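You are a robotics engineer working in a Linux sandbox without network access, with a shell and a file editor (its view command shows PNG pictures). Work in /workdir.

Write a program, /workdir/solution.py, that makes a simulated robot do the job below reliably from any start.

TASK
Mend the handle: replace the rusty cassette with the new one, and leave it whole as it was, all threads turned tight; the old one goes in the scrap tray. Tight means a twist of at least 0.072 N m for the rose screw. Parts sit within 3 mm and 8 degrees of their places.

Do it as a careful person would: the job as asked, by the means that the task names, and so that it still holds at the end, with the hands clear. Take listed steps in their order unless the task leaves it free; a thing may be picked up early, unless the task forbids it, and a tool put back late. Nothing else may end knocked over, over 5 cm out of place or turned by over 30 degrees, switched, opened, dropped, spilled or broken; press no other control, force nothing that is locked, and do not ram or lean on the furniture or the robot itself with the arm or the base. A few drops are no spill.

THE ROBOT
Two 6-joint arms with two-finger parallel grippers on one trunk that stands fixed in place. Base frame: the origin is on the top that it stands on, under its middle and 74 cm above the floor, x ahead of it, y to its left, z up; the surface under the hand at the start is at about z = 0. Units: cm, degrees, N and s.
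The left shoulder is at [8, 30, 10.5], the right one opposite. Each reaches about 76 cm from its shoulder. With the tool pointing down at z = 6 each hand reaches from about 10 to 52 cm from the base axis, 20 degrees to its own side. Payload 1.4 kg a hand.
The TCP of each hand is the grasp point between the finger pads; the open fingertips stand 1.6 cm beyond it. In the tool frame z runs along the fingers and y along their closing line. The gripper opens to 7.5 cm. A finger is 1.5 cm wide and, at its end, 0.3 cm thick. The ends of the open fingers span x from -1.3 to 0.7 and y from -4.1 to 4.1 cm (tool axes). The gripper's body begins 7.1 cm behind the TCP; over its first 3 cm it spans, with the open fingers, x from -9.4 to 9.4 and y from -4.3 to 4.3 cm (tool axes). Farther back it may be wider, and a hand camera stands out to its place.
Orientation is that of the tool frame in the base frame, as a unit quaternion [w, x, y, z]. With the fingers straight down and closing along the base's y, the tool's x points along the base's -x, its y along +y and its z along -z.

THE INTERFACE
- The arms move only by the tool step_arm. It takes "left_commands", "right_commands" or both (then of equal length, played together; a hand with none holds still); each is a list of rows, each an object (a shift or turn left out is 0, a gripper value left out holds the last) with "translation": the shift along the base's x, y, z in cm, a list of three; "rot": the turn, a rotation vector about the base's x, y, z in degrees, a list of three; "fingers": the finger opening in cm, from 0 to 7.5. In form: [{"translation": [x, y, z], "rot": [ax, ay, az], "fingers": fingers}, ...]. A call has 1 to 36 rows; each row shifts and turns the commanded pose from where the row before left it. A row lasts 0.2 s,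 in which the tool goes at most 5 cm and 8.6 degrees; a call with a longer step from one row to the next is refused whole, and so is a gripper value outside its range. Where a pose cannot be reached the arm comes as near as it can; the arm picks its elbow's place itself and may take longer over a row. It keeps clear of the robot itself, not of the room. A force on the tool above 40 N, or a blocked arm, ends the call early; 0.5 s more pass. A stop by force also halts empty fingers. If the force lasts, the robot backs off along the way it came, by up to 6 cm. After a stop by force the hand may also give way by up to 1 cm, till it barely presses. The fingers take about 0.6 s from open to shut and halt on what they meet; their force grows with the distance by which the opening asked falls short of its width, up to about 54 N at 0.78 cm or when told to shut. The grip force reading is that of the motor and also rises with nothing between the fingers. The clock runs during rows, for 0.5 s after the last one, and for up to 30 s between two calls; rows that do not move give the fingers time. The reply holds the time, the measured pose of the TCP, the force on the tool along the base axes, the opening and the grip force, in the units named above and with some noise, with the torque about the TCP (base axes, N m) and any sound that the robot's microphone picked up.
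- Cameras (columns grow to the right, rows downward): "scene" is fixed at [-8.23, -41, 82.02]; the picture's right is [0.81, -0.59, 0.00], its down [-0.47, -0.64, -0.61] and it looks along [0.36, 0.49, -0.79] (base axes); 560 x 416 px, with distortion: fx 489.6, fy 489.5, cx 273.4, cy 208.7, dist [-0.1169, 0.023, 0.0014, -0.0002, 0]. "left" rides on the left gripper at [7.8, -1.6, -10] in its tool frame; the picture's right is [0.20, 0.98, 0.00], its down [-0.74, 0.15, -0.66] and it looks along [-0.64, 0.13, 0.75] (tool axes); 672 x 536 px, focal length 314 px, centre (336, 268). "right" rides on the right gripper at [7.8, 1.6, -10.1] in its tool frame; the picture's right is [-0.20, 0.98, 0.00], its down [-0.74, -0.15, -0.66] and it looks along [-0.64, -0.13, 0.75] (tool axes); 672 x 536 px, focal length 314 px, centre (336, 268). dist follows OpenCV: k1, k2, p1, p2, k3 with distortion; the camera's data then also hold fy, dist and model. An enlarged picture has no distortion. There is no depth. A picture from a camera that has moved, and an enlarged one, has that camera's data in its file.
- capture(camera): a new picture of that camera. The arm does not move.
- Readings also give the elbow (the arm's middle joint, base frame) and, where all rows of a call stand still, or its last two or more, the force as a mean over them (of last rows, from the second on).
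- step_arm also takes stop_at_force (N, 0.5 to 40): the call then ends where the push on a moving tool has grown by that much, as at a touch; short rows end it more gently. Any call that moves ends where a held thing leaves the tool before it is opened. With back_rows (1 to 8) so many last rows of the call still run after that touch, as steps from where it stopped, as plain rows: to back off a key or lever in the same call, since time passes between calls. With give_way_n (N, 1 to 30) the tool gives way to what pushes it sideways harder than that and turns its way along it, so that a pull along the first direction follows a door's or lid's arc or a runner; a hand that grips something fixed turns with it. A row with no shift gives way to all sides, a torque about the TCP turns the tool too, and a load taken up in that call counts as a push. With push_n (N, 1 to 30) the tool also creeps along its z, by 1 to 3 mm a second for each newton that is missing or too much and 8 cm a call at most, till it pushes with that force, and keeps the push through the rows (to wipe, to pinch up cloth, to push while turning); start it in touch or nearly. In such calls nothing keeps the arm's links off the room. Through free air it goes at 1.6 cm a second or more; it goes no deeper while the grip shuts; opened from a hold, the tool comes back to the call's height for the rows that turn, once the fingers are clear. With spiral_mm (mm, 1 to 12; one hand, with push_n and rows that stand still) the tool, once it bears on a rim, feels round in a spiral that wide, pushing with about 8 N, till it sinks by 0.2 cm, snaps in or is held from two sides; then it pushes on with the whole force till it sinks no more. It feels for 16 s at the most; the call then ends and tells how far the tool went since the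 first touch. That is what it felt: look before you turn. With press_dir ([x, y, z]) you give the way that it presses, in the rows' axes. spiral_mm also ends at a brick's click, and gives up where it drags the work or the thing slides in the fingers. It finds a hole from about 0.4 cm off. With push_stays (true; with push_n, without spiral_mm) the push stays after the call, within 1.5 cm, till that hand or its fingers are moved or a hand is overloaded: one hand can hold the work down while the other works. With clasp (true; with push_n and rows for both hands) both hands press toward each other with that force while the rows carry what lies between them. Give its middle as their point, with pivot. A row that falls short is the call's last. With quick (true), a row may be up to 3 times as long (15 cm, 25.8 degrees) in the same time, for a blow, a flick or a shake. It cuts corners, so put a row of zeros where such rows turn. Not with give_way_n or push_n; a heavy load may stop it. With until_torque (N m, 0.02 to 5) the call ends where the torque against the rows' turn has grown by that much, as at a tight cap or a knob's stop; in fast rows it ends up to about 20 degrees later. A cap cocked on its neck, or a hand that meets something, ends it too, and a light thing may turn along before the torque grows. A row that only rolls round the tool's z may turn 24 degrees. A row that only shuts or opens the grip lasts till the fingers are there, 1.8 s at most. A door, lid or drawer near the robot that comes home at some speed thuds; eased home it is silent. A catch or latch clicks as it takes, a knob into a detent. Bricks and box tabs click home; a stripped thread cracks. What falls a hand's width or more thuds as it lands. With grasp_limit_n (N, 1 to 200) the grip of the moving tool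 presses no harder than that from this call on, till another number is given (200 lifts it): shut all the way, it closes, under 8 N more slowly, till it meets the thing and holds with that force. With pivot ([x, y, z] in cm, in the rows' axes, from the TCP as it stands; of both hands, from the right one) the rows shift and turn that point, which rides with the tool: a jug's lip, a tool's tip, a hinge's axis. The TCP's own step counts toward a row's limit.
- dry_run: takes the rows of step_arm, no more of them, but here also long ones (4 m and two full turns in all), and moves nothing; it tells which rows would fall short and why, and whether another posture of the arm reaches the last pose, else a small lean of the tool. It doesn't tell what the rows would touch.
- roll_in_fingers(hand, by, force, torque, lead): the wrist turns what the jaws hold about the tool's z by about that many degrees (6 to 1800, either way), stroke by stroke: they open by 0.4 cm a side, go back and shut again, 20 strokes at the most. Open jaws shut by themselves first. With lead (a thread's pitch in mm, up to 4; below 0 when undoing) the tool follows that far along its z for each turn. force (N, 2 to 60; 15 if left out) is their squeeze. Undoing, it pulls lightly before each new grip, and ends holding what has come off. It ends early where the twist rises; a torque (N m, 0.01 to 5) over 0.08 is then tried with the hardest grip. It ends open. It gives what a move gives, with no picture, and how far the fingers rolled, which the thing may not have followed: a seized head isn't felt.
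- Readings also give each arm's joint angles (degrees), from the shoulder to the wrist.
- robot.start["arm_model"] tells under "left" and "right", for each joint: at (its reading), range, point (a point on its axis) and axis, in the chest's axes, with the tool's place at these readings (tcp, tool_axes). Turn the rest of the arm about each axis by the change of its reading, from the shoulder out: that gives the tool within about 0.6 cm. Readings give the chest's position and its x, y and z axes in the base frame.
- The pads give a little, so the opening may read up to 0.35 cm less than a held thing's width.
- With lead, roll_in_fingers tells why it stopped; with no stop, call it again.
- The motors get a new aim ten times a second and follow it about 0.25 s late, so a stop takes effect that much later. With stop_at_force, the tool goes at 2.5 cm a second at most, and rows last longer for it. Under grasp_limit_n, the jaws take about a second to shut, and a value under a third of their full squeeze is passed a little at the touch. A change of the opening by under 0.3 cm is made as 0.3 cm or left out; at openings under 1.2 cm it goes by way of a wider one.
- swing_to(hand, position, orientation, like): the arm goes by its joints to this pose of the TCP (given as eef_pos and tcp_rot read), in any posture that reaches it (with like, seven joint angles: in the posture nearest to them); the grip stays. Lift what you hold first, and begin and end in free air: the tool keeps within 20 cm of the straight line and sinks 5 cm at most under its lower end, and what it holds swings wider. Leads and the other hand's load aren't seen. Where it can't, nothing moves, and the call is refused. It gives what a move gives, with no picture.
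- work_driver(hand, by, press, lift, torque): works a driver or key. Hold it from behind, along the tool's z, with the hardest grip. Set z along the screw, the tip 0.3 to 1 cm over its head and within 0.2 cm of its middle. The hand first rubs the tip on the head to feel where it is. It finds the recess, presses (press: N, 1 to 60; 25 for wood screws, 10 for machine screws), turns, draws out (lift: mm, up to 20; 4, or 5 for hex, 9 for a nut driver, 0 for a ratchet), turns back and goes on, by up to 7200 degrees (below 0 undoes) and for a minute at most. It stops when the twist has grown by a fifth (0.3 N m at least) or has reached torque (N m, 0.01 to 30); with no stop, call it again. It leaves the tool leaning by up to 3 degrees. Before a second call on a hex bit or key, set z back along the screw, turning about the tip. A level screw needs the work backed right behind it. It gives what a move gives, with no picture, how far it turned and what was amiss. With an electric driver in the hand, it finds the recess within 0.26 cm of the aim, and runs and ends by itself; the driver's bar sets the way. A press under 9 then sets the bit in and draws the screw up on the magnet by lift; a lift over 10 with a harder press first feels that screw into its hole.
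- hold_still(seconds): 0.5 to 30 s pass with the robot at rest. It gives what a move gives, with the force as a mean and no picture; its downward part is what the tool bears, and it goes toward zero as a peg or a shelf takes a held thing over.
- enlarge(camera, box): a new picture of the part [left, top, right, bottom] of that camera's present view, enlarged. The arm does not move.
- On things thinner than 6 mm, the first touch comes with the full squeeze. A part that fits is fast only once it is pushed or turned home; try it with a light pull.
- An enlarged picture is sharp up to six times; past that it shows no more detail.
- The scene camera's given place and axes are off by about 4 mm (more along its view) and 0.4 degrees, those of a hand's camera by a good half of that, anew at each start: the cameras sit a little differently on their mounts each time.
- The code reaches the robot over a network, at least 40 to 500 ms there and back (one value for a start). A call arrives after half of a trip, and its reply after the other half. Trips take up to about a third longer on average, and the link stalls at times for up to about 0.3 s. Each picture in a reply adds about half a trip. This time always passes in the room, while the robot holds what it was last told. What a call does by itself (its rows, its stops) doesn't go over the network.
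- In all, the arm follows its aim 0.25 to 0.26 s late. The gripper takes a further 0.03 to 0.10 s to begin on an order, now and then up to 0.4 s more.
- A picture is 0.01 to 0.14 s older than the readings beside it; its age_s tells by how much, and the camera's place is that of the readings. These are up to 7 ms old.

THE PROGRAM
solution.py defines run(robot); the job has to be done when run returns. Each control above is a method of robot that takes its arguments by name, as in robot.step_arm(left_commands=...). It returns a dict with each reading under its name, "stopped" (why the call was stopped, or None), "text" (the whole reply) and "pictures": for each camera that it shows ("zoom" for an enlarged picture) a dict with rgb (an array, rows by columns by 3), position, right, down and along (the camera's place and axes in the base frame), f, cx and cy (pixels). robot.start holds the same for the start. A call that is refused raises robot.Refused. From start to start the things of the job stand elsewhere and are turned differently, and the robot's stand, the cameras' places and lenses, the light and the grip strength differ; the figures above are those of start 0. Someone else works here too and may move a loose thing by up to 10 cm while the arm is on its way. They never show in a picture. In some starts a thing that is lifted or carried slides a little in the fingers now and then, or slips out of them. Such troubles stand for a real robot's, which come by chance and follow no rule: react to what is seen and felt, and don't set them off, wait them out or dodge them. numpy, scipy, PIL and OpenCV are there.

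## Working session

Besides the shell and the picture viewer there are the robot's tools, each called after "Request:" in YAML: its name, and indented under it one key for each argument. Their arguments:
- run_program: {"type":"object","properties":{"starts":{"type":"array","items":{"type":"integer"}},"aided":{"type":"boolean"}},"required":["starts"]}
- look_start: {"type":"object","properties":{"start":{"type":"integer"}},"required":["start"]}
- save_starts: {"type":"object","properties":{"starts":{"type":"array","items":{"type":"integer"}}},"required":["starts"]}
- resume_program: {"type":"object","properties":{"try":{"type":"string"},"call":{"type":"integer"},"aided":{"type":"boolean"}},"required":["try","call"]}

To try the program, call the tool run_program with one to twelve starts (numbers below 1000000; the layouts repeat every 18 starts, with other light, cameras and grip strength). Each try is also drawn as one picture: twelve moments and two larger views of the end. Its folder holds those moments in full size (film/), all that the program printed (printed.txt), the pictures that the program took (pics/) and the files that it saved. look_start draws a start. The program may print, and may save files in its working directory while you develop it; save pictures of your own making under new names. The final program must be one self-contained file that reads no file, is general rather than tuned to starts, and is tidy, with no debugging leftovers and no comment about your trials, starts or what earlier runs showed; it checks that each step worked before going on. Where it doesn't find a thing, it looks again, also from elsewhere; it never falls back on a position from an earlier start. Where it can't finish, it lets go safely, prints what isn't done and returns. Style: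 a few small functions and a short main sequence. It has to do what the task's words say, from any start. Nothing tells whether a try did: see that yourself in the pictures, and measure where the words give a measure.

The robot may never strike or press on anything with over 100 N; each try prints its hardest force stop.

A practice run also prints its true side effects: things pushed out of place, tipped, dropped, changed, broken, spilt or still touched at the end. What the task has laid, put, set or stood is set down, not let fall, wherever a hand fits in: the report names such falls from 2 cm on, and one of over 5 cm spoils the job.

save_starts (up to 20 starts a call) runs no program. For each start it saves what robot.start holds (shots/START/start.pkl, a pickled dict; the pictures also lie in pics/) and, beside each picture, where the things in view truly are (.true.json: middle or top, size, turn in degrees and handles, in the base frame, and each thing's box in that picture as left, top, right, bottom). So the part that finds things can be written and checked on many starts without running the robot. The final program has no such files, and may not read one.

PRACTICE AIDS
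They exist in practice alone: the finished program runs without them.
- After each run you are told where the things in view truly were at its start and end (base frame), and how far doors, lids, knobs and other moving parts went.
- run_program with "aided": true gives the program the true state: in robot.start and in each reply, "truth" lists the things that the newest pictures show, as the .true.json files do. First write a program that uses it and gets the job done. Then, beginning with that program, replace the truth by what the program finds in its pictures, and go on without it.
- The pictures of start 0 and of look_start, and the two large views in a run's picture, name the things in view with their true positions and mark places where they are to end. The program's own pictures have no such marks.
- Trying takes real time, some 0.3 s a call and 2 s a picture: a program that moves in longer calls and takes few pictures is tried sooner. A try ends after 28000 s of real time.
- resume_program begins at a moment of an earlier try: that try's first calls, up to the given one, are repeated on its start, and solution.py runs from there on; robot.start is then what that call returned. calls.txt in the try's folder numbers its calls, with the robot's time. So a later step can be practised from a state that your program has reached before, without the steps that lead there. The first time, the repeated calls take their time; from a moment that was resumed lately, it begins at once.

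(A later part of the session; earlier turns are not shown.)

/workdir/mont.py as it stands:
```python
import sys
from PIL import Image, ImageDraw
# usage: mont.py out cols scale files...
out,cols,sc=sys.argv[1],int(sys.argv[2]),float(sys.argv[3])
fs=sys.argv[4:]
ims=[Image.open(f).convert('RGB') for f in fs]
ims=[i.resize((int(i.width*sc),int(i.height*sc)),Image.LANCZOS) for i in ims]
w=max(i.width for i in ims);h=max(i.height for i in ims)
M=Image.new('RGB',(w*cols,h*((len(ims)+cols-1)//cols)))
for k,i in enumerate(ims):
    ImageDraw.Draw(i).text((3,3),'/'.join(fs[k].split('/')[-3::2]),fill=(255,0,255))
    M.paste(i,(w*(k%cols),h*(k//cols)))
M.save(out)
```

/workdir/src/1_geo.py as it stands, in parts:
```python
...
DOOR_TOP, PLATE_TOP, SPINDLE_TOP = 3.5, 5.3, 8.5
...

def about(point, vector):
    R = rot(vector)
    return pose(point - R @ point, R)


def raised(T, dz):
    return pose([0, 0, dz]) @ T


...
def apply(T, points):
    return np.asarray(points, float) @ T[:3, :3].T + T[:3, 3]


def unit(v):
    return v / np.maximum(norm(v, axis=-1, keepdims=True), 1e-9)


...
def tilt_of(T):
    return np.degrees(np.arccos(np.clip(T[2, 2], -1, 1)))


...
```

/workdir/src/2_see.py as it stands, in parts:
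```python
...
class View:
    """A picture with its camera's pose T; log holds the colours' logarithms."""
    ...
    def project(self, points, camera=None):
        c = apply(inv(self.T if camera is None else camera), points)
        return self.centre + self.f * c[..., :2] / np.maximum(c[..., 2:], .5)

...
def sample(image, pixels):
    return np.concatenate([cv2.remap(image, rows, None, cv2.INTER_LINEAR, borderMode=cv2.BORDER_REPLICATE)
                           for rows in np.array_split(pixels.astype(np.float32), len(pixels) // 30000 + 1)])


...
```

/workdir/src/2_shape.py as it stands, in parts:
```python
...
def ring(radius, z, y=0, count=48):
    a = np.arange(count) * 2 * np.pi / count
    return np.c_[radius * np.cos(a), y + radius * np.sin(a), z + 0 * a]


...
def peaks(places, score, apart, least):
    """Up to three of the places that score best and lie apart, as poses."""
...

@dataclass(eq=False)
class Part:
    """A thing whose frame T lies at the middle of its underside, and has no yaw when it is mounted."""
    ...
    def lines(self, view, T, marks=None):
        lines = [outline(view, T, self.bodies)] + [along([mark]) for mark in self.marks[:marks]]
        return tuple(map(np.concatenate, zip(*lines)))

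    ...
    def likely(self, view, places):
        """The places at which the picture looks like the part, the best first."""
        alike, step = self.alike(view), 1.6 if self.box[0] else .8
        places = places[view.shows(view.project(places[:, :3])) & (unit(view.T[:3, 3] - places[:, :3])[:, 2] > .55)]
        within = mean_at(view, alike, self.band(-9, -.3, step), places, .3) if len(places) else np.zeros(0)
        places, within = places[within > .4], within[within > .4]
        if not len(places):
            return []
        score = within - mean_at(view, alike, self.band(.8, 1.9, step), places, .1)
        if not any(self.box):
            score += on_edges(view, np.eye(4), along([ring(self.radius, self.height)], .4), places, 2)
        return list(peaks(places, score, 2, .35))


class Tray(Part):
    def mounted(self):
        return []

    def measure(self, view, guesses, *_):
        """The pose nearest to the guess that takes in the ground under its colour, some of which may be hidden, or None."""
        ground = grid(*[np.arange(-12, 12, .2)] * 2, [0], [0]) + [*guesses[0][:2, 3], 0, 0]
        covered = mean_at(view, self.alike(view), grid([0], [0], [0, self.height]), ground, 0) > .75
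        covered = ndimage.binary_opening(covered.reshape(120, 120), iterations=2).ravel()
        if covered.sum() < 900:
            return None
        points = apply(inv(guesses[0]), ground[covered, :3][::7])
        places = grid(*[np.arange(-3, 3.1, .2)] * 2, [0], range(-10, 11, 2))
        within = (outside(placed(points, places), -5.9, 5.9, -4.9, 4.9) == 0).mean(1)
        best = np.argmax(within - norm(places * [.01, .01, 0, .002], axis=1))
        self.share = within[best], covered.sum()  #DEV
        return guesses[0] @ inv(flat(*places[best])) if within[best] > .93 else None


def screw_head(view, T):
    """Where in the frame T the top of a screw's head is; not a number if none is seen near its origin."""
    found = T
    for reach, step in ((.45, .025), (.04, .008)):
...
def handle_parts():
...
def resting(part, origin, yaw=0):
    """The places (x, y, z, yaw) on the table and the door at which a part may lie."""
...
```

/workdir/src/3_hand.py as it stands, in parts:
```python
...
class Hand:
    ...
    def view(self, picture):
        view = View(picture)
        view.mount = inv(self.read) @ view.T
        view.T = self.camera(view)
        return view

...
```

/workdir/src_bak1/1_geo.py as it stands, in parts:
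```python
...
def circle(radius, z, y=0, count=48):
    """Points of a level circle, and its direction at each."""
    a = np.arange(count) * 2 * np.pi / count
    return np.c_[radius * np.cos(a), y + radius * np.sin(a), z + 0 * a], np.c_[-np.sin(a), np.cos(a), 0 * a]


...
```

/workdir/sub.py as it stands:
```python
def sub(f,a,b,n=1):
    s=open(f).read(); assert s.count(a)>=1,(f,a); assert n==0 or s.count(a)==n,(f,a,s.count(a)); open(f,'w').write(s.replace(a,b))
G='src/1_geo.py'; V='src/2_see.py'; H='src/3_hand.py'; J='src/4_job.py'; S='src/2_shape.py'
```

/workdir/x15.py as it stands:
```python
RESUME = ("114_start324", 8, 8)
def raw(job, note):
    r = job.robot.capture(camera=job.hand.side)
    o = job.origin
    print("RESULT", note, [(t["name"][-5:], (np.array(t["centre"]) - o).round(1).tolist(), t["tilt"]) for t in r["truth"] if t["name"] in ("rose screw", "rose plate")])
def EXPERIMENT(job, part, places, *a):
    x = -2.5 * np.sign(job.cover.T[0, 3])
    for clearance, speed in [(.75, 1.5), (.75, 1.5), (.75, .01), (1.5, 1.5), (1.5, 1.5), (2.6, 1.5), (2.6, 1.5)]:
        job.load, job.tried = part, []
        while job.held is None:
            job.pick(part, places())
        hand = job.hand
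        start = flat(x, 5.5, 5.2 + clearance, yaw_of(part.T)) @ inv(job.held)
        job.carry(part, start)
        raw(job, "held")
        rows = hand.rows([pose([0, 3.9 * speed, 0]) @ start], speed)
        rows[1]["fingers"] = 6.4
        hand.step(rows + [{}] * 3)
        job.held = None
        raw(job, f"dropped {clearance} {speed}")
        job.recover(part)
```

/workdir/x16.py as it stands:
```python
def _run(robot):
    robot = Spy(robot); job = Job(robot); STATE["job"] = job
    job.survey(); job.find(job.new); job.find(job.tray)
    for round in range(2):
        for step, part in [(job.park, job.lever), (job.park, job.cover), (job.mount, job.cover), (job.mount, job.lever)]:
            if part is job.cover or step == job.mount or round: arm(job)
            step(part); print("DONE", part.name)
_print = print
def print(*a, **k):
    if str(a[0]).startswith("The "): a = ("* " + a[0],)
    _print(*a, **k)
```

Request:
run_program:
  starts: [0,1,2,3,4,5,6,7]
  aided: true

```text
start 0: the program ran to its end; ended at 255 s after 195 calls; force stops 0; side effects: none; picture: runs/116_start0/film.png
truly, at the start (base frame, cm): rose cover middle [23.0, -12.5, 4.8], turned -90.0 degrees; door lever middle [23.0, -7.6, 8.1], turned -90.0 degrees; handle scrap top [33.6, 15.8, 0.4], turned -76.0 degrees; scrap tray middle [33.6, 15.8, 1.1], turned -76.0 degrees; door handle leaflet middle [54.1, 4.1, 13.3], turned -96.0 degrees; cross screwdriver middle [12.7, 7.0, 1.5], turned -109.0 degrees
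truly, at the end (base frame, cm): rose plate middle [23.0, -12.5, 4.9], turned -90.0 degrees; rose screw middle [23.0, -14.3, 4.2], turned -90.0 degrees; rose cover middle [22.5, -9.1, 5.8], turned -97.0 degrees; door lever middle [17.6, -15.7, 2.8], turned -90.0 degrees; rusty cassette middle [23.0, -12.5, 4.0], turned -90.0 degrees; handle scrap top [33.6, 15.8, 0.4], turned -76.0 degrees; scrap tray middle [33.6, 15.8, 1.1], turned -76.0 degrees; cross screwdriver middle [12.7, 7.0, 1.5], turned -109.0 degrees; door handle leaflet middle [54.1, 4.1, 13.3], turned -96.0 degrees
RESULT failed the cover cannot be found 254.0

start 1: the program ran to its end; ended at 184 s after 212 calls; force stops 0; side effects: none; picture: runs/116_start1/film.png
truly, at the start (base frame, cm): new cassette middle [22.5, -20.5, 0.5], turned 69.0 degrees; rose cover middle [28.0, -2.5, 4.8], turned -90.0 degrees; door lever middle [28.0, 2.4, 8.1], turned -90.0 degrees; handle scrap top [38.5, 27.8, 0.4], turned -76.0 degrees; scrap tray middle [38.5, 27.8, 1.1], turned -76.0 degrees; cross screwdriver middle [19.6, 22.6, 1.5], turned -113.0 degrees; door handle leaflet middle [57.5, -4.6, 13.3], turned -97.0 degrees
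truly, at the end (base frame, cm): new cassette middle [22.5, -20.5, 0.5], turned 69.0 degrees; rose cover middle [27.8, -1.3, 6.4], turned -94.0 degrees; door lever middle [22.4, -5.6, 2.8], turned -90.0 degrees; handle scrap top [38.5, 27.8, 0.4], turned -76.0 degrees; cross screwdriver middle [19.6, 22.6, 1.5], turned -113.0 degrees; scrap tray middle [38.5, 27.8, 1.1], turned -76.0 degrees
RESULT failed the cover cannot be found 183.2

start 2: the program ran to its end; ended at 437 s after 294 calls; force stops 0; side effects: none; picture: runs/116_start2/film.png
truly, at the start (base frame, cm): new cassette middle [36.4, -33.1, 0.5], turned 167.0 degrees; rose cover middle [33.0, -22.5, 4.8], turned -90.0 degrees; door lever middle [33.0, -17.6, 8.1], turned -90.0 degrees; handle scrap top [49.9, 2.8, 0.4], turned -82.0 degrees; cross screwdriver middle [32.1, 7.4, 1.5], turned -118.0 degrees; door handle leaflet middle [67.3, -19.7, 13.3], turned -91.0 degrees; scrap tray middle [49.9, 2.8, 1.1], turned -82.0 degrees
truly, at the end (base frame, cm): new cassette middle [36.4, -33.1, 0.5], turned 167.0 degrees; rose cover middle [33.0, -22.5, 4.8], turned -81.0 degrees; door lever middle [30.3, -21.7, 4.5], turned -85.0 degrees; handle scrap top [49.9, 2.8, 0.4], turned -82.0 degrees; cross screwdriver middle [32.1, 7.4, 1.5], turned -118.0 degrees; scrap tray middle [49.9, 2.8, 1.1], turned -82.0 degrees
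RESULT failed the lever cannot be found 432.3

start 3: the program ran to its end; ended at 388 s after 377 calls; force stops 1, the hardest at 42 N; side effects: none; picture: runs/116_start3/film.png
truly, at the start (base frame, cm): new cassette middle [31.5, -44.4, 0.5], turned -88.0 degrees; rose cover middle [23.0, -17.5, 4.8], turned -90.0 degrees; door lever middle [23.0, -12.6, 8.1], turned -90.0 degrees; scrap tray middle [31.2, 17.5, 1.1], turned -98.0 degrees; door handle leaflet middle [53.7, -8.4, 13.3], turned -101.0 degrees; cross screwdriver middle [11.0, 10.6, 1.5], turned -94.0 degrees
truly, at the end (base frame, cm): new cassette middle [31.5, -44.4, 0.5], turned -88.0 degrees; rose plate middle [23.0, -17.5, 4.9], turned -90.0 degrees; rose cover middle [20.6, -13.0, 5.7], turned -85.0 degrees; door lever middle [17.3, -20.7, 2.8], turned -90.0 degrees; handle scrap top [31.2, 17.5, 0.4], turned -98.0 degrees; scrap tray middle [31.2, 17.5, 1.1], turned -98.0 degrees; cross screwdriver middle [11.0, 10.6, 1.5], turned -94.0 degrees
RESULT failed the cover cannot be found 385.9

start 4: the program ran to its end; ended at 380 s after 303 calls; force stops 0; side effects: none; picture: runs/116_start4/film.png
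truly, at the start (base frame, cm): new cassette middle [13.8, -6.8, 0.5], turned -51.0 degrees; rose cover middle [28.0, -2.5, 4.8], turned -90.0 degrees; door lever middle [28.0, 2.4, 8.1], turned -90.0 degrees; handle scrap top [36.3, 20.9, 0.4], turned -111.0 degrees; scrap tray middle [36.3, 20.9, 1.1], turned -111.0 degrees; cross screwdriver middle [21.3, 31.2, 1.5], turned -109.0 degrees; door handle leaflet middle [57.9, 0.4, 13.3], turned -80.0 degrees
truly, at the end (base frame, cm): new cassette middle [13.8, -6.8, 0.5], turned -51.0 degrees; rose cover middle [28.0, -2.5, 4.8], turned -111.0 degrees; door lever middle [32.3, -1.8, 4.4], turned -88.0 degrees; cross screwdriver middle [21.3, 31.2, 1.5], turned -109.0 degrees; scrap tray middle [36.3, 20.9, 1.1], turned -111.0 degrees
RESULT failed the lever cannot be found 378.1

start 5: the program ran to its end; ended at 265 s after 312 calls; force stops 0; side effects: none; picture: runs/116_start5/film.png
truly, at the start (base frame, cm): new cassette middle [19.7, -23.1, 0.5], turned -162.0 degrees; rose cover middle [33.0, -7.5, 4.8], turned -90.0 degrees; door lever middle [33.0, -2.6, 8.1], turned -90.0 degrees; handle scrap top [46.1, 24.4, 0.4], turned -105.0 degrees; scrap tray middle [46.1, 24.4, 1.1], turned -105.0 degrees; door handle leaflet middle [65.0, -11.7, 13.3], turned -97.0 degrees
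truly, at the end (base frame, cm): new cassette middle [19.7, -23.1, 0.5], turned -162.0 degrees; rose plate middle [33.0, -7.5, 4.9], turned -90.0 degrees; rose cover middle [32.4, -8.5, 6.4], turned -58.0 degrees; door lever middle [27.5, -10.7, 2.8], turned -90.0 degrees; rusty cassette middle [33.0, -7.5, 4.0], turned -90.0 degrees; handle scrap top [46.1, 24.4, 0.4], turned -105.0 degrees; cross screwdriver middle [20.1, 12.4, 1.5], turned -58.0 degrees; scrap tray middle [46.1, 24.4, 1.1], turned -105.0 degrees
RESULT failed the cover cannot be found 263.6

start 6: the program ran to its end; ended at 198 s after 218 calls; force stops 0; side effects: none; picture: runs/116_start6/film.png
truly, at the start (base frame, cm): new cassette middle [45.7, -30.2, 0.5], turned 122.0 degrees; rose cover middle [33.0, -7.5, 4.8], turned -90.0 degrees; door lever middle [33.0, -2.6, 8.1], turned -90.0 degrees; handle scrap top [47.9, 10.0, 0.4], turned -84.0 degrees; cross screwdriver middle [21.7, 20.5, 1.5], turned -128.0 degrees; scrap tray middle [47.9, 10.0, 1.1], turned -84.0 degrees; door handle leaflet middle [68.7, -3.9, 13.3], turned -92.0 degrees
truly, at the end (base frame, cm): new cassette middle [45.7, -30.2, 0.5], turned 122.0 degrees; rose plate middle [33.0, -7.5, 4.9], turned -90.0 degrees; rose cover middle [29.5, -2.9, 5.4], turned 119.0 degrees; door lever middle [27.4, -10.7, 2.8], turned -90.0 degrees; handle scrap top [47.9, 10.0, 0.4], turned -84.0 degrees; cross screwdriver middle [21.7, 20.5, 1.5], turned -128.0 degrees; scrap tray middle [47.9, 10.0, 1.1], turned -84.0 degrees
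RESULT failed the cover cannot be found 197.3

start 7: the program ran to its end; ended at 292 s after 259 calls; force stops 0; side effects: none; picture: runs/116_start7/film.png
truly, at the start (base frame, cm): new cassette middle [17.6, -20.1, 0.5], turned 5.0 degrees; rose cover middle [33.0, -7.5, 4.8], turned -90.0 degrees; door lever middle [33.0, -2.6, 8.1], turned -90.0 degrees; handle scrap top [45.1, 23.2, 0.4], turned -109.0 degrees; scrap tray middle [45.1, 23.2, 1.1], turned -109.0 degrees; cross screwdriver middle [18.9, 16.7, 1.5], turned -115.0 degrees; door handle leaflet middle [64.3, -7.8, 13.3], turned -86.0 degrees
truly, at the end (base frame, cm): new cassette middle [17.6, -20.1, 0.5], turned 5.0 degrees; rose plate middle [33.0, -7.5, 4.9], turned -90.0 degrees; rose cover middle [31.7, -4.2, 5.8], turned -88.0 degrees; door lever middle [27.5, -10.7, 2.8], turned -90.0 degrees; handle scrap top [45.1, 23.2, 0.4], turned -109.0 degrees; cross screwdriver middle [18.9, 16.7, 1.5], turned -115.0 degrees; scrap tray middle [45.1, 23.2, 1.1], turned -109.0 degrees; door handle leaflet middle [64.3, -7.8, 13.3], turned -86.0 degrees
RESULT failed the cover cannot be found 290.7
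```

```bash
cd /workdir; for s in 0 1 2 3 4 5 6 7; do echo "-- $s"; grep -hE "^DROP|^DONE|^\* The" runs/116_start$s/log.txt | grep -v purpose | sed -E "s/call [0-9]+ //; s/\('(cover|lever)', //" | cut -c1-110 | tr '\n' '|'; echo; done; python3 mont.py tmp/m.png 4 .55 $(for s in 0 1 2 3 4 5 6 7; do n=$(grep "^DROP" runs/116_start$s/log.txt | tail -1 | sed -E 's/.*call ([0-9]+).*/\1/'); python3 - <<E
import glob
L=[l for l in open('runs/116_start$s/calls.txt')]
f=sorted(glob.glob('runs/116_start$s/pics/*_left.png')+glob.glob('runs/116_start$s/pics/*_right.png'))
f=[x for x in f if int(x.split('/')[-1][:3])>=$n+2]
print(f[0])
E
done)
```

```text
-- 0
DONE lever|DROP cover at [-2.7  5.1  6.9] [(-0.3, 2.8, 5.8), 23)]|
-- 1
DONE lever|DROP cover at [-2.1  4.2  8.3] [(-0.5, 1.5, 6.4), 39)]|
-- 2
DONE lever|DROP cover at [-4.1  7.   6.8] [(-4.2, 4.9, 4.8), 0)]|DONE cover|DROP cover at [-1.7  3.1  9.4] [(-1.2, 3.3, 4.8), 0)]|DONE cover|DROP lever at [-1.5 -3.4  9.5] [(-2.9, -1.4, 4.5), 91)]|
-- 3
DONE lever|DROP cover at [-0.7  1.5  9.3] [(0.3, -1.4, 4.9), 0)]|DONE cover|DROP cover at [-0.8  2.6  9.4] [(-2.1, 3.1, 5.7), 21)]|* The cover: the left hand was stopped on its way.|
-- 4
DONE lever|DROP cover at [-3.7  6.6  5.4] [(-3.3, 4.0, 4.8), 0)]|DONE cover|DROP cover at [-2.4  4.9  6.8] [(-3.6, 6.0, 4.8), 0)]|DONE cover|DROP lever at [ 3.  -3.4  7.3] [(4.0, 0.3, 4.4), 15)]|
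-- 5
DONE lever|DROP cover at [-1.7  3.8  9.3] [(-0.1, -0.1, 6.4), 39)]|* The cover: it is not where it was.|* The cover: it is not where it was.|* The cover: it is not where it was.|
-- 6
DONE lever|DROP cover at [-1.2  3.   8.8] [(-1.0, 0.5, 8.3), 59)]|
-- 7
DONE lever|DROP cover at [-3.9  7.1  6.9] [(-1.8, 7.3, 4.8), 0)]|DONE cover|DROP cover at [0.1 0.1 9.2] [(0.6, 3.5, 5.8), 24)]|
```

View /workdir/tmp/m.png

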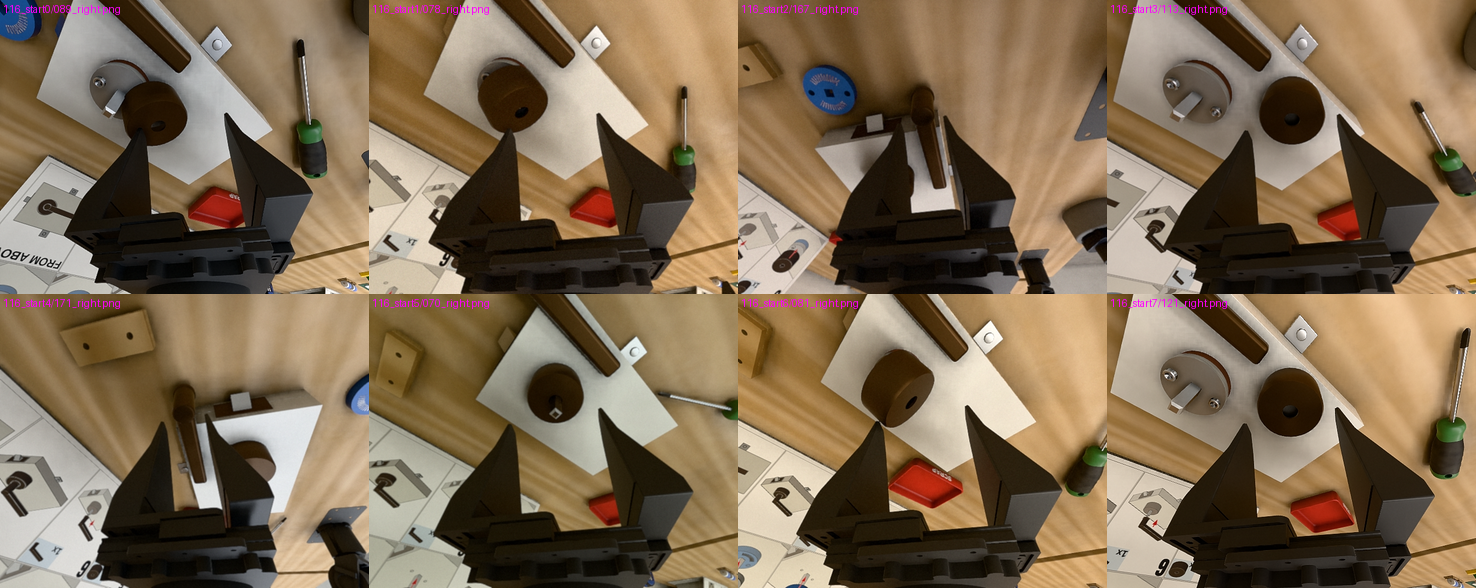

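```bash
cd /workdir
cat t48.py | head -20; ls runs/116_start0 | grep -c wide
```

```text
import glob, sys, re
for f in sorted(sum((glob.glob(f"runs/{r}_start*/log.txt") for r in sys.argv[1:]), [])):
    L = open(f).read().split("=== STEP 15")[1:]
    if not L: continue
    L = L[0].split("\n"); out = []
    for i, l in enumerate(L):
        if l.startswith("   to ["):
            s = next(x for x in L[i:] if "see lever" in x)
            rest = "\n".join(L[i:]); nxt = re.search(r"HEARD|The lever", rest)
            out.append(re.sub(r"\s+", " ", s.split("->")[1].split("|")[0]) + (" BAD" if nxt and nxt[0] != "HEARD" else ""))
    print(f[13:17], " ;".join(out))
22
```

```bash
cd /workdir && python3 - <<'E'
from sub import *
sub(S,'''        return list(peaks(places, score, 2, .35))
''','''        return list(peaks(places, score, 2, .35))

    def tumbled(self, view, T):
        """The poses round T, however tilted, whose outlines best take in its colour. Many climb at once."""
        def scores(poses):
            fit = sum(rim_contrast(view, image, points[::2], poses, blur * scale) for points in self.bodies)
            lowest = (poses[:, 2, :3] @ body.T).min(1) + poses[:, 2, 3]
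            return fit[0] / fit[1] - abs(lowest - np.clip(lowest, -.2, SPINDLE_TOP - 2))

        body, alike, scale = np.concatenate(self.bodies), self.alike(view), view.scale(T[:3, 3])
        random, spread = np.random.default_rng(0), np.array([1, 1, 1.3, *((15, 90, 8) if any(self.box) else (80, 80, 0))])
        best, middle = np.repeat(raised(T, .7)[None], 30, 0), (body.min(0) + body.max(0)) / 2
        for i, blur in enumerate((.5, .4, .3, .25, .2, .15, .1, .08, .06, .05)):
            image = cv2.GaussianBlur(alike, (0, 0), blur * scale)
            steps = random.normal(size=(30, 60 if i else 150, 6)) * spread * (.4 * .7 ** i if i else 1)
            steps[:, 0] = 0
            poses = best[:, None] @ nudges(steps.reshape(-1, 6), middle).reshape(30, -1, 4, 4)
            score = scores(poses.reshape(-1, 4, 4)).reshape(30, -1)
            best, score = poses[range(30), score.argmax(1)], score.max(1)
        for _ in range(4):
            if score.max() > .35:
                self.score = score.max()  #DEV
                yield (found := best[score.argmax()])
                score[norm(best[:, :3, 2] - found[:3, 2], axis=1) < .25] = 0
''')
sub(S,'''@dataclass(eq=False)''','''def rim_contrast(view, image, body, poses, gap):
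    """For each pose of a convex body: the image's fall across its outline, summed along it, and the outline's length."""
    ways = ring(1, 0, count=24)[:, :2]
    pixels = view.project(body @ poses[:, :3, :3].transpose(0, 2, 1) + poses[:, None, :3, 3])
    corners = np.take_along_axis(pixels, (pixels @ ways.T).argmax(1)[..., None], 1)
    sides, outward = np.roll(corners, -1, 1) - corners, gap * unit(ways + np.roll(ways, -1, 0))
    fall = sum(sample(image, corners + share * sides - outward) - sample(image, corners + share * sides + outward)
               for share in (.17, .5, .83)) / 3
    return np.array([fall * norm(sides, axis=-1), norm(sides, axis=-1) + 1e-3]).sum(-1)


@dataclass(eq=False)''')
sub(G,'''def about(point, vector):''','''def nudges(steps, middle):
    """Poses that shift and turn about the middle."""
    poses = np.tile(np.eye(4), (len(steps), 1, 1))
    poses[:, :3, :3] = Rotation.from_rotvec(np.radians(steps[:, 3:])).as_matrix()
    poses[:, :3, 3] = steps[:, :3] + middle - poses[:, :3, :3] @ middle
    return poses


def about(point, vector):''')
E
cat > t49.py <<'E'
import sys, glob, pickle, time, re
OFFLINE = 1
exec(open("src/1_geo.py").read() + open("src/2_see.py").read() + open("src/2_shape.py").read())
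np.set_printoptions(precision=1, suppress=True, linewidth=200)
def load(f):
    d = pickle.load(open(f, "rb")); v = View.__new__(View); v.__dict__.update(d["view"])
    v.log = np.log(cv2.imdecode(v.log, 1).astype(np.float32) + 8); return d, v
def draw(v, part, Ts, name, T0):
    im = np.rint(255 * ((np.exp(v.log) - 8).clip(0, 255) / 255) ** .6).astype(np.uint8)[..., ::-1].copy()
    im = cv2.resize(im, None, fx=2, fy=2)
    for T, c in list(zip(Ts, [(0, 255, 0), (0, 0, 255), (255, 0, 0), (0, 255, 255)]))[::-1]:
        for p in v.project(apply(T, part.lines(v, T)[0])): cv2.circle(im, tuple(np.rint(2 * p + .5).astype(int).tolist()), 1, c, -1)
    c = np.clip(2 * v.project(apply(T0, np.concatenate(part.bodies).mean(0))), 250, 2 * v.size - 250).astype(int)
    cv2.imwrite(name, im[c[1] - 250:c[1] + 250, c[0] - 250:c[0] + 250])
def first_wides(run, count=1):
    fs = sorted(glob.glob(f"runs/{run}/d*_*.pkl"), key=lambda f: int(re.search(r"/d(\d+)", f)[1]))
    k = len(fs) - 1
    while k > 0 and not (("held" in fs[k] or "locate" in fs[k]) and pickle.load(open(fs[k], "rb"))["found"] is not None and "114_start330" not in run): k -= 1
    return [f for f in fs[k:] if "wide" in f]
if __name__ == "__main__":
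    parts = {p.name: p for p in handle_parts()}
    for n, run in enumerate(sys.argv[1:]):
        run, _, skip = run.partition(":")
        f = first_wides(run)[int(skip or 0)]
        d, v = load(f); part = parts[d["part"]]
        G = part.likely(v, resting(part, d["origin"]))
        tr = [(np.array(t["centre"]) - d["origin"], t["tilt"]) for t in d["truth"] or [] if part.name in t["name"] and "centre" in t]
        print(run, part.name, "truth", tr, "likely", [T[:3, 3] for T in G])
        if not G: continue
        t = time.time(); Ts = []
        body = np.concatenate(part.bodies); mid = (body.min(0) + body.max(0)) / 2
        for T in part.tumbled(v, G[0]):
            Ts.append(T); print("    ", apply(T, mid), round(tilt_of(T)), round(part.score, 2), end="")
        print("  ", round(time.time() - t, 1))
        draw(v, part, Ts, f"tmp/tu{n}.png", G[0])
E
rm -f tmp/tu*.png; python3 t49.py 116_start{0,1,2,3,4,5,6,7} 114_start322 114_start330:3 && python3 mont.py tmp/m.png 5 .55 tmp/tu?.png
```

```text
116_start0 cover truth [(array([-0.2,  2.8,  5.8]), 23)] likely [array([-0.5,  3.4,  3.5]), array([-0.9,  1.3,  3.5]), array([-2.6,  3.1,  3.5])]
     [-0.2  3.7  5.2] 23 0.45     [-0.2  3.7  5.2] 157 0.43   0.3
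116_start1 cover truth [(array([-0.5,  1.5,  6.4]), 39)] likely [array([-0.2,  1. ,  3.5]), array([ 1.2, 15. ,  3.5]), array([ 2.6, 17.8,  0. ])]
     [0.2 1.3 5.5] 145 0.49     [0.1 1.4 5.6] 37 0.48     [0.3 1.2 4.9] 89 0.37   0.2
116_start2 lever truth [(array([-2.9, -1.4,  4.5]), 91)] likely [array([-0.4,  1.5,  3.5]), array([ 18. , -15.3,   0. ]), array([  8.4, -13.7,   0. ])]
   0.4
116_start3 cover truth [(array([-2.1,  3.1,  5.7]), 21)] likely [array([30.6, 24.1,  0. ]), array([33.4, 23. ,  0. ]), array([28.5, 23.4,  0. ])]
   0.2
116_start4 lever truth [(array([4. , 0.3, 4.4]), 15)] likely [array([2.9, 3.3, 3.5]), array([ 4.5, -6.3,  0. ]), array([-1.9, -3.9,  3.5])]
   0.4
116_start5 cover truth [(array([-0.1, -0.1,  6.4]), 39)] likely [array([-0.5, -1.1,  3.5]), array([ 1.2, -0.1,  3.5]), array([19.8, -1.1,  0. ])]
     [-0.3 -0.9  5.8] 39 0.55     [-0.2 -0.7  5.6] 141 0.54     [-0.4 -1.   6. ] 21 0.53     [-0.3 -1.   6. ] 42 0.52   0.2
116_start6 cover truth [(array([-3.7,  4.8,  5.4]), 164)] likely [array([-3.3,  4.5,  3.5]), array([-7.2, 30. ,  0. ]), array([-4.4,  2.7,  3.5])]
   0.2
116_start7 cover truth [(array([0.6, 3.5, 5.8]), 24)] likely [array([-0.9,  3.4,  3.5]), array([-2.6,  2.4,  3.5]), array([14.9, 10.4,  0. ])]
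     [-1.3  3.2  5.7] 22 0.52     [-1.2  3.1  5.5] 159 0.51     [-1.4  3.1  5.9] 36 0.43     [-1.4  3.2  5.8] 144 0.41   0.2
114_start322 cover truth [] likely [array([13.8, 19.9,  0. ]), array([26.1,  6.6,  0. ]), array([21.5,  8.3,  0. ])]
   0.2
114_start330 plate truth [] likely [array([ 6.5, -5.3,  3.5]), array([ 8.2, -3.9,  0. ]), array([ 8.6, -6. ,  0. ])]
     [ 6.4 -5.3  3.7] 115 0.44     [ 6.3 -5.3  3.9] 67 0.42     [ 6.7 -5.1  3.6] 173 0.41     [ 6.6 -5.2  3.5] 4 0.41   0.2
```

View /workdir/tmp/m.png

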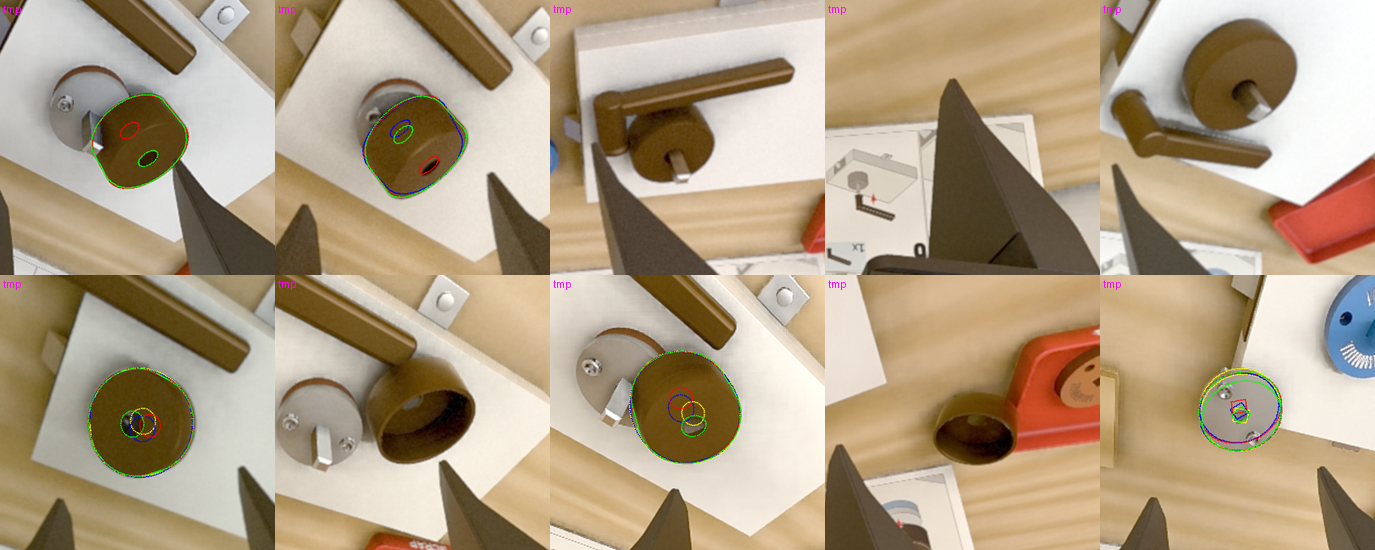

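```bash
cd /workdir && python3 - <<'E'
from sub import *
s=open(S).read()
a=s.index('        body, alike, scale = np.concatenate(self.bodies)'); b=s.index('        for _ in range(4):\n            if score.max() > .35')
s=s[:a]+'''        body, alike, scale = np.concatenate(self.bodies), self.alike(view), view.scale(T[:3, 3])
        best, middle = np.repeat(raised(T, .7)[None], 30, 0), (body.min(0) + body.max(0)) / 2
        random = np.random.default_rng(0)
        wide = (3, 3, 1, 90, 12, 180) if any(self.box) else (1.3, 1.3, 1.3, 70, 70, 0)
        for i, blur in enumerate((.5, .5, .4, .3, .25, .2, .2, .15, .15, .15, .15)):
            image = cv2.GaussianBlur(alike, (0, 0), blur * scale / 2)
            spread = np.minimum(wide, (.8, .8, .8, 30, 30, 10)) * .72 ** i if i else wide
            steps = random.normal(size=(30, 150 if i else 1500, 6)) * spread
            steps[:, 0] = 0
            poses = best[:, None] @ nudges(steps.reshape(-1, 6), middle).reshape(30, -1, 4, 4)
            score = np.array([scores(each) for each in poses])
            best, score = poses[range(30), score.argmax(1)], score.max(1)
'''+s[b:].replace('score.max() > .35','score.max() > .2',1)
open(S,'w').write(s)
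sub(G,'Rotation.from_rotvec(np.radians(steps[:, 3:])).as_matrix()','Rotation.from_euler("yxz", steps[:, 3:], degrees=True).as_matrix()')
sub(G,'"""Poses that shift and turn about the middle."""','"""Poses that shift, and turn about the middle round y, x and z."""')
E
rm -f tmp/tu*.png; python3 t49.py 116_start{0,1,2} 116_start3:1 116_start{4,5,6,7} 114_start322 114_start330:8 | cut -c1-200 && python3 mont.py tmp/m.png 5 .55 tmp/tu?.png
```

```text
116_start0 cover truth [(array([-0.2,  2.8,  5.8]), 23)] likely [array([-0.5,  3.4,  3.5]), array([-0.9,  1.3,  3.5]), array([-2.6,  3.1,  3.5])]
     [-0.2  3.8  5.1] 24 0.78     [0.1 4.2 4.1] 57 0.62     [0.3 4.3 3.9] 128 0.61     [0.1 4.1 4.2] 102 0.61   0.9
116_start1 cover truth [(array([-0.5,  1.5,  6.4]), 39)] likely [array([-0.2,  1. ,  3.5]), array([ 1.2, 15. ,  3.5]), array([ 2.6, 17.8,  0. ])]
     [0.1 1.3 5.7] 36 0.87     [0.1 1.  5.4] 90 0.75     [-0.   1.   5.6] 88 0.69     [0.5 1.7 5. ] 24 0.55   0.9
116_start2 lever truth [(array([-2.9, -1.4,  4.5]), 91)] likely [array([-0.4,  1.5,  3.5]), array([ 18. , -15.3,   0. ]), array([  8.4, -13.7,   0. ])]
     [-3.   0.4  4.2] 70 0.58     [-4.9  0.5  7. ] 173 0.51     [-4.2 -2.2  6.2] 106 0.5     [-3.2  0.9  4.3] 68 0.49   1.7
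116_start3 cover truth [(array([-2.1,  3.1,  5.7]), 21)] likely [array([-2.6,  4.1,  3.5]), array([-1.6,  5.9,  3.5]), array([16.6,  4.5,  0. ])]
     [-2.1  4.6  5.3] 21 0.91     [-2.2  4.5  5.2] 37 0.81     [-2.1  4.7  5. ] 141 0.8     [-2.2  4.6  4.9] 62 0.79   0.8
116_start4 lever truth [(array([4. , 0.3, 4.4]), 15)] likely [array([2.9, 3.3, 3.5]), array([ 4.5, -6.3,  0. ]), array([-1.9, -3.9,  3.5])]
     [4.7 1.1 4. ] 11 0.6     [ 5.4 -1.7  4.9] 51 0.51     [5.3 1.3 4. ] 40 0.48     [4.4 0.9 4.5] 5 0.47   1.7
116_start5 cover truth [(array([-0.1, -0.1,  6.4]), 39)] likely [array([-0.5, -1.1,  3.5]), array([ 1.2, -0.1,  3.5]), array([19.8, -1.1,  0. ])]
     [-0.3 -0.9  5.9] 36 0.92     [-0.2 -0.8  5.7] 143 0.92     [-0.4 -1.   6. ] 22 0.9     [-0.3 -1.   6.1] 41 0.9   0.8
116_start6 cover truth [(array([-3.7,  4.8,  5.4]), 164)] likely [array([-3.3,  4.5,  3.5]), array([-7.2, 30. ,  0. ]), array([-4.4,  2.7,  3.5])]
     [-3.5  4.5  5.7] 19 0.57     [-3.5  4.4  5.4] 111 0.52     [-3.8  4.2  5.8] 77 0.51     [-3.   4.7  4.5] 45 0.48   0.8
116_start7 cover truth [(array([0.6, 3.5, 5.8]), 24)] likely [array([-0.9,  3.4,  3.5]), array([-2.6,  2.4,  3.5]), array([14.9, 10.4,  0. ])]
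     [-1.2  3.2  5.7] 23 0.86     [-1.3  3.1  5.6] 160 0.85     [-1.4  3.1  5.9] 36 0.81     [-1.3  3.2  5.8] 143 0.79   0.8
114_start322 cover truth [] likely [array([13.8, 19.9,  0. ]), array([26.1,  6.6,  0. ]), array([21.5,  8.3,  0. ])]
     [14.  20.1  3.2] 91 0.53     [14.7 20.2  2.7] 140 0.52     [14.8 20.3  2.7] 34 0.52     [14.4 20.1  3. ] 149 0.51   0.8Traceback (most recent call last):
  File "/workdir/t49.py", line 24, in <module>
    f = first_wides(run)[int(skip or 0)]
        ~~~~~~~~~~~~~~~~^^^^^^^^^^^^^^^^
IndexError: list index out of range
```

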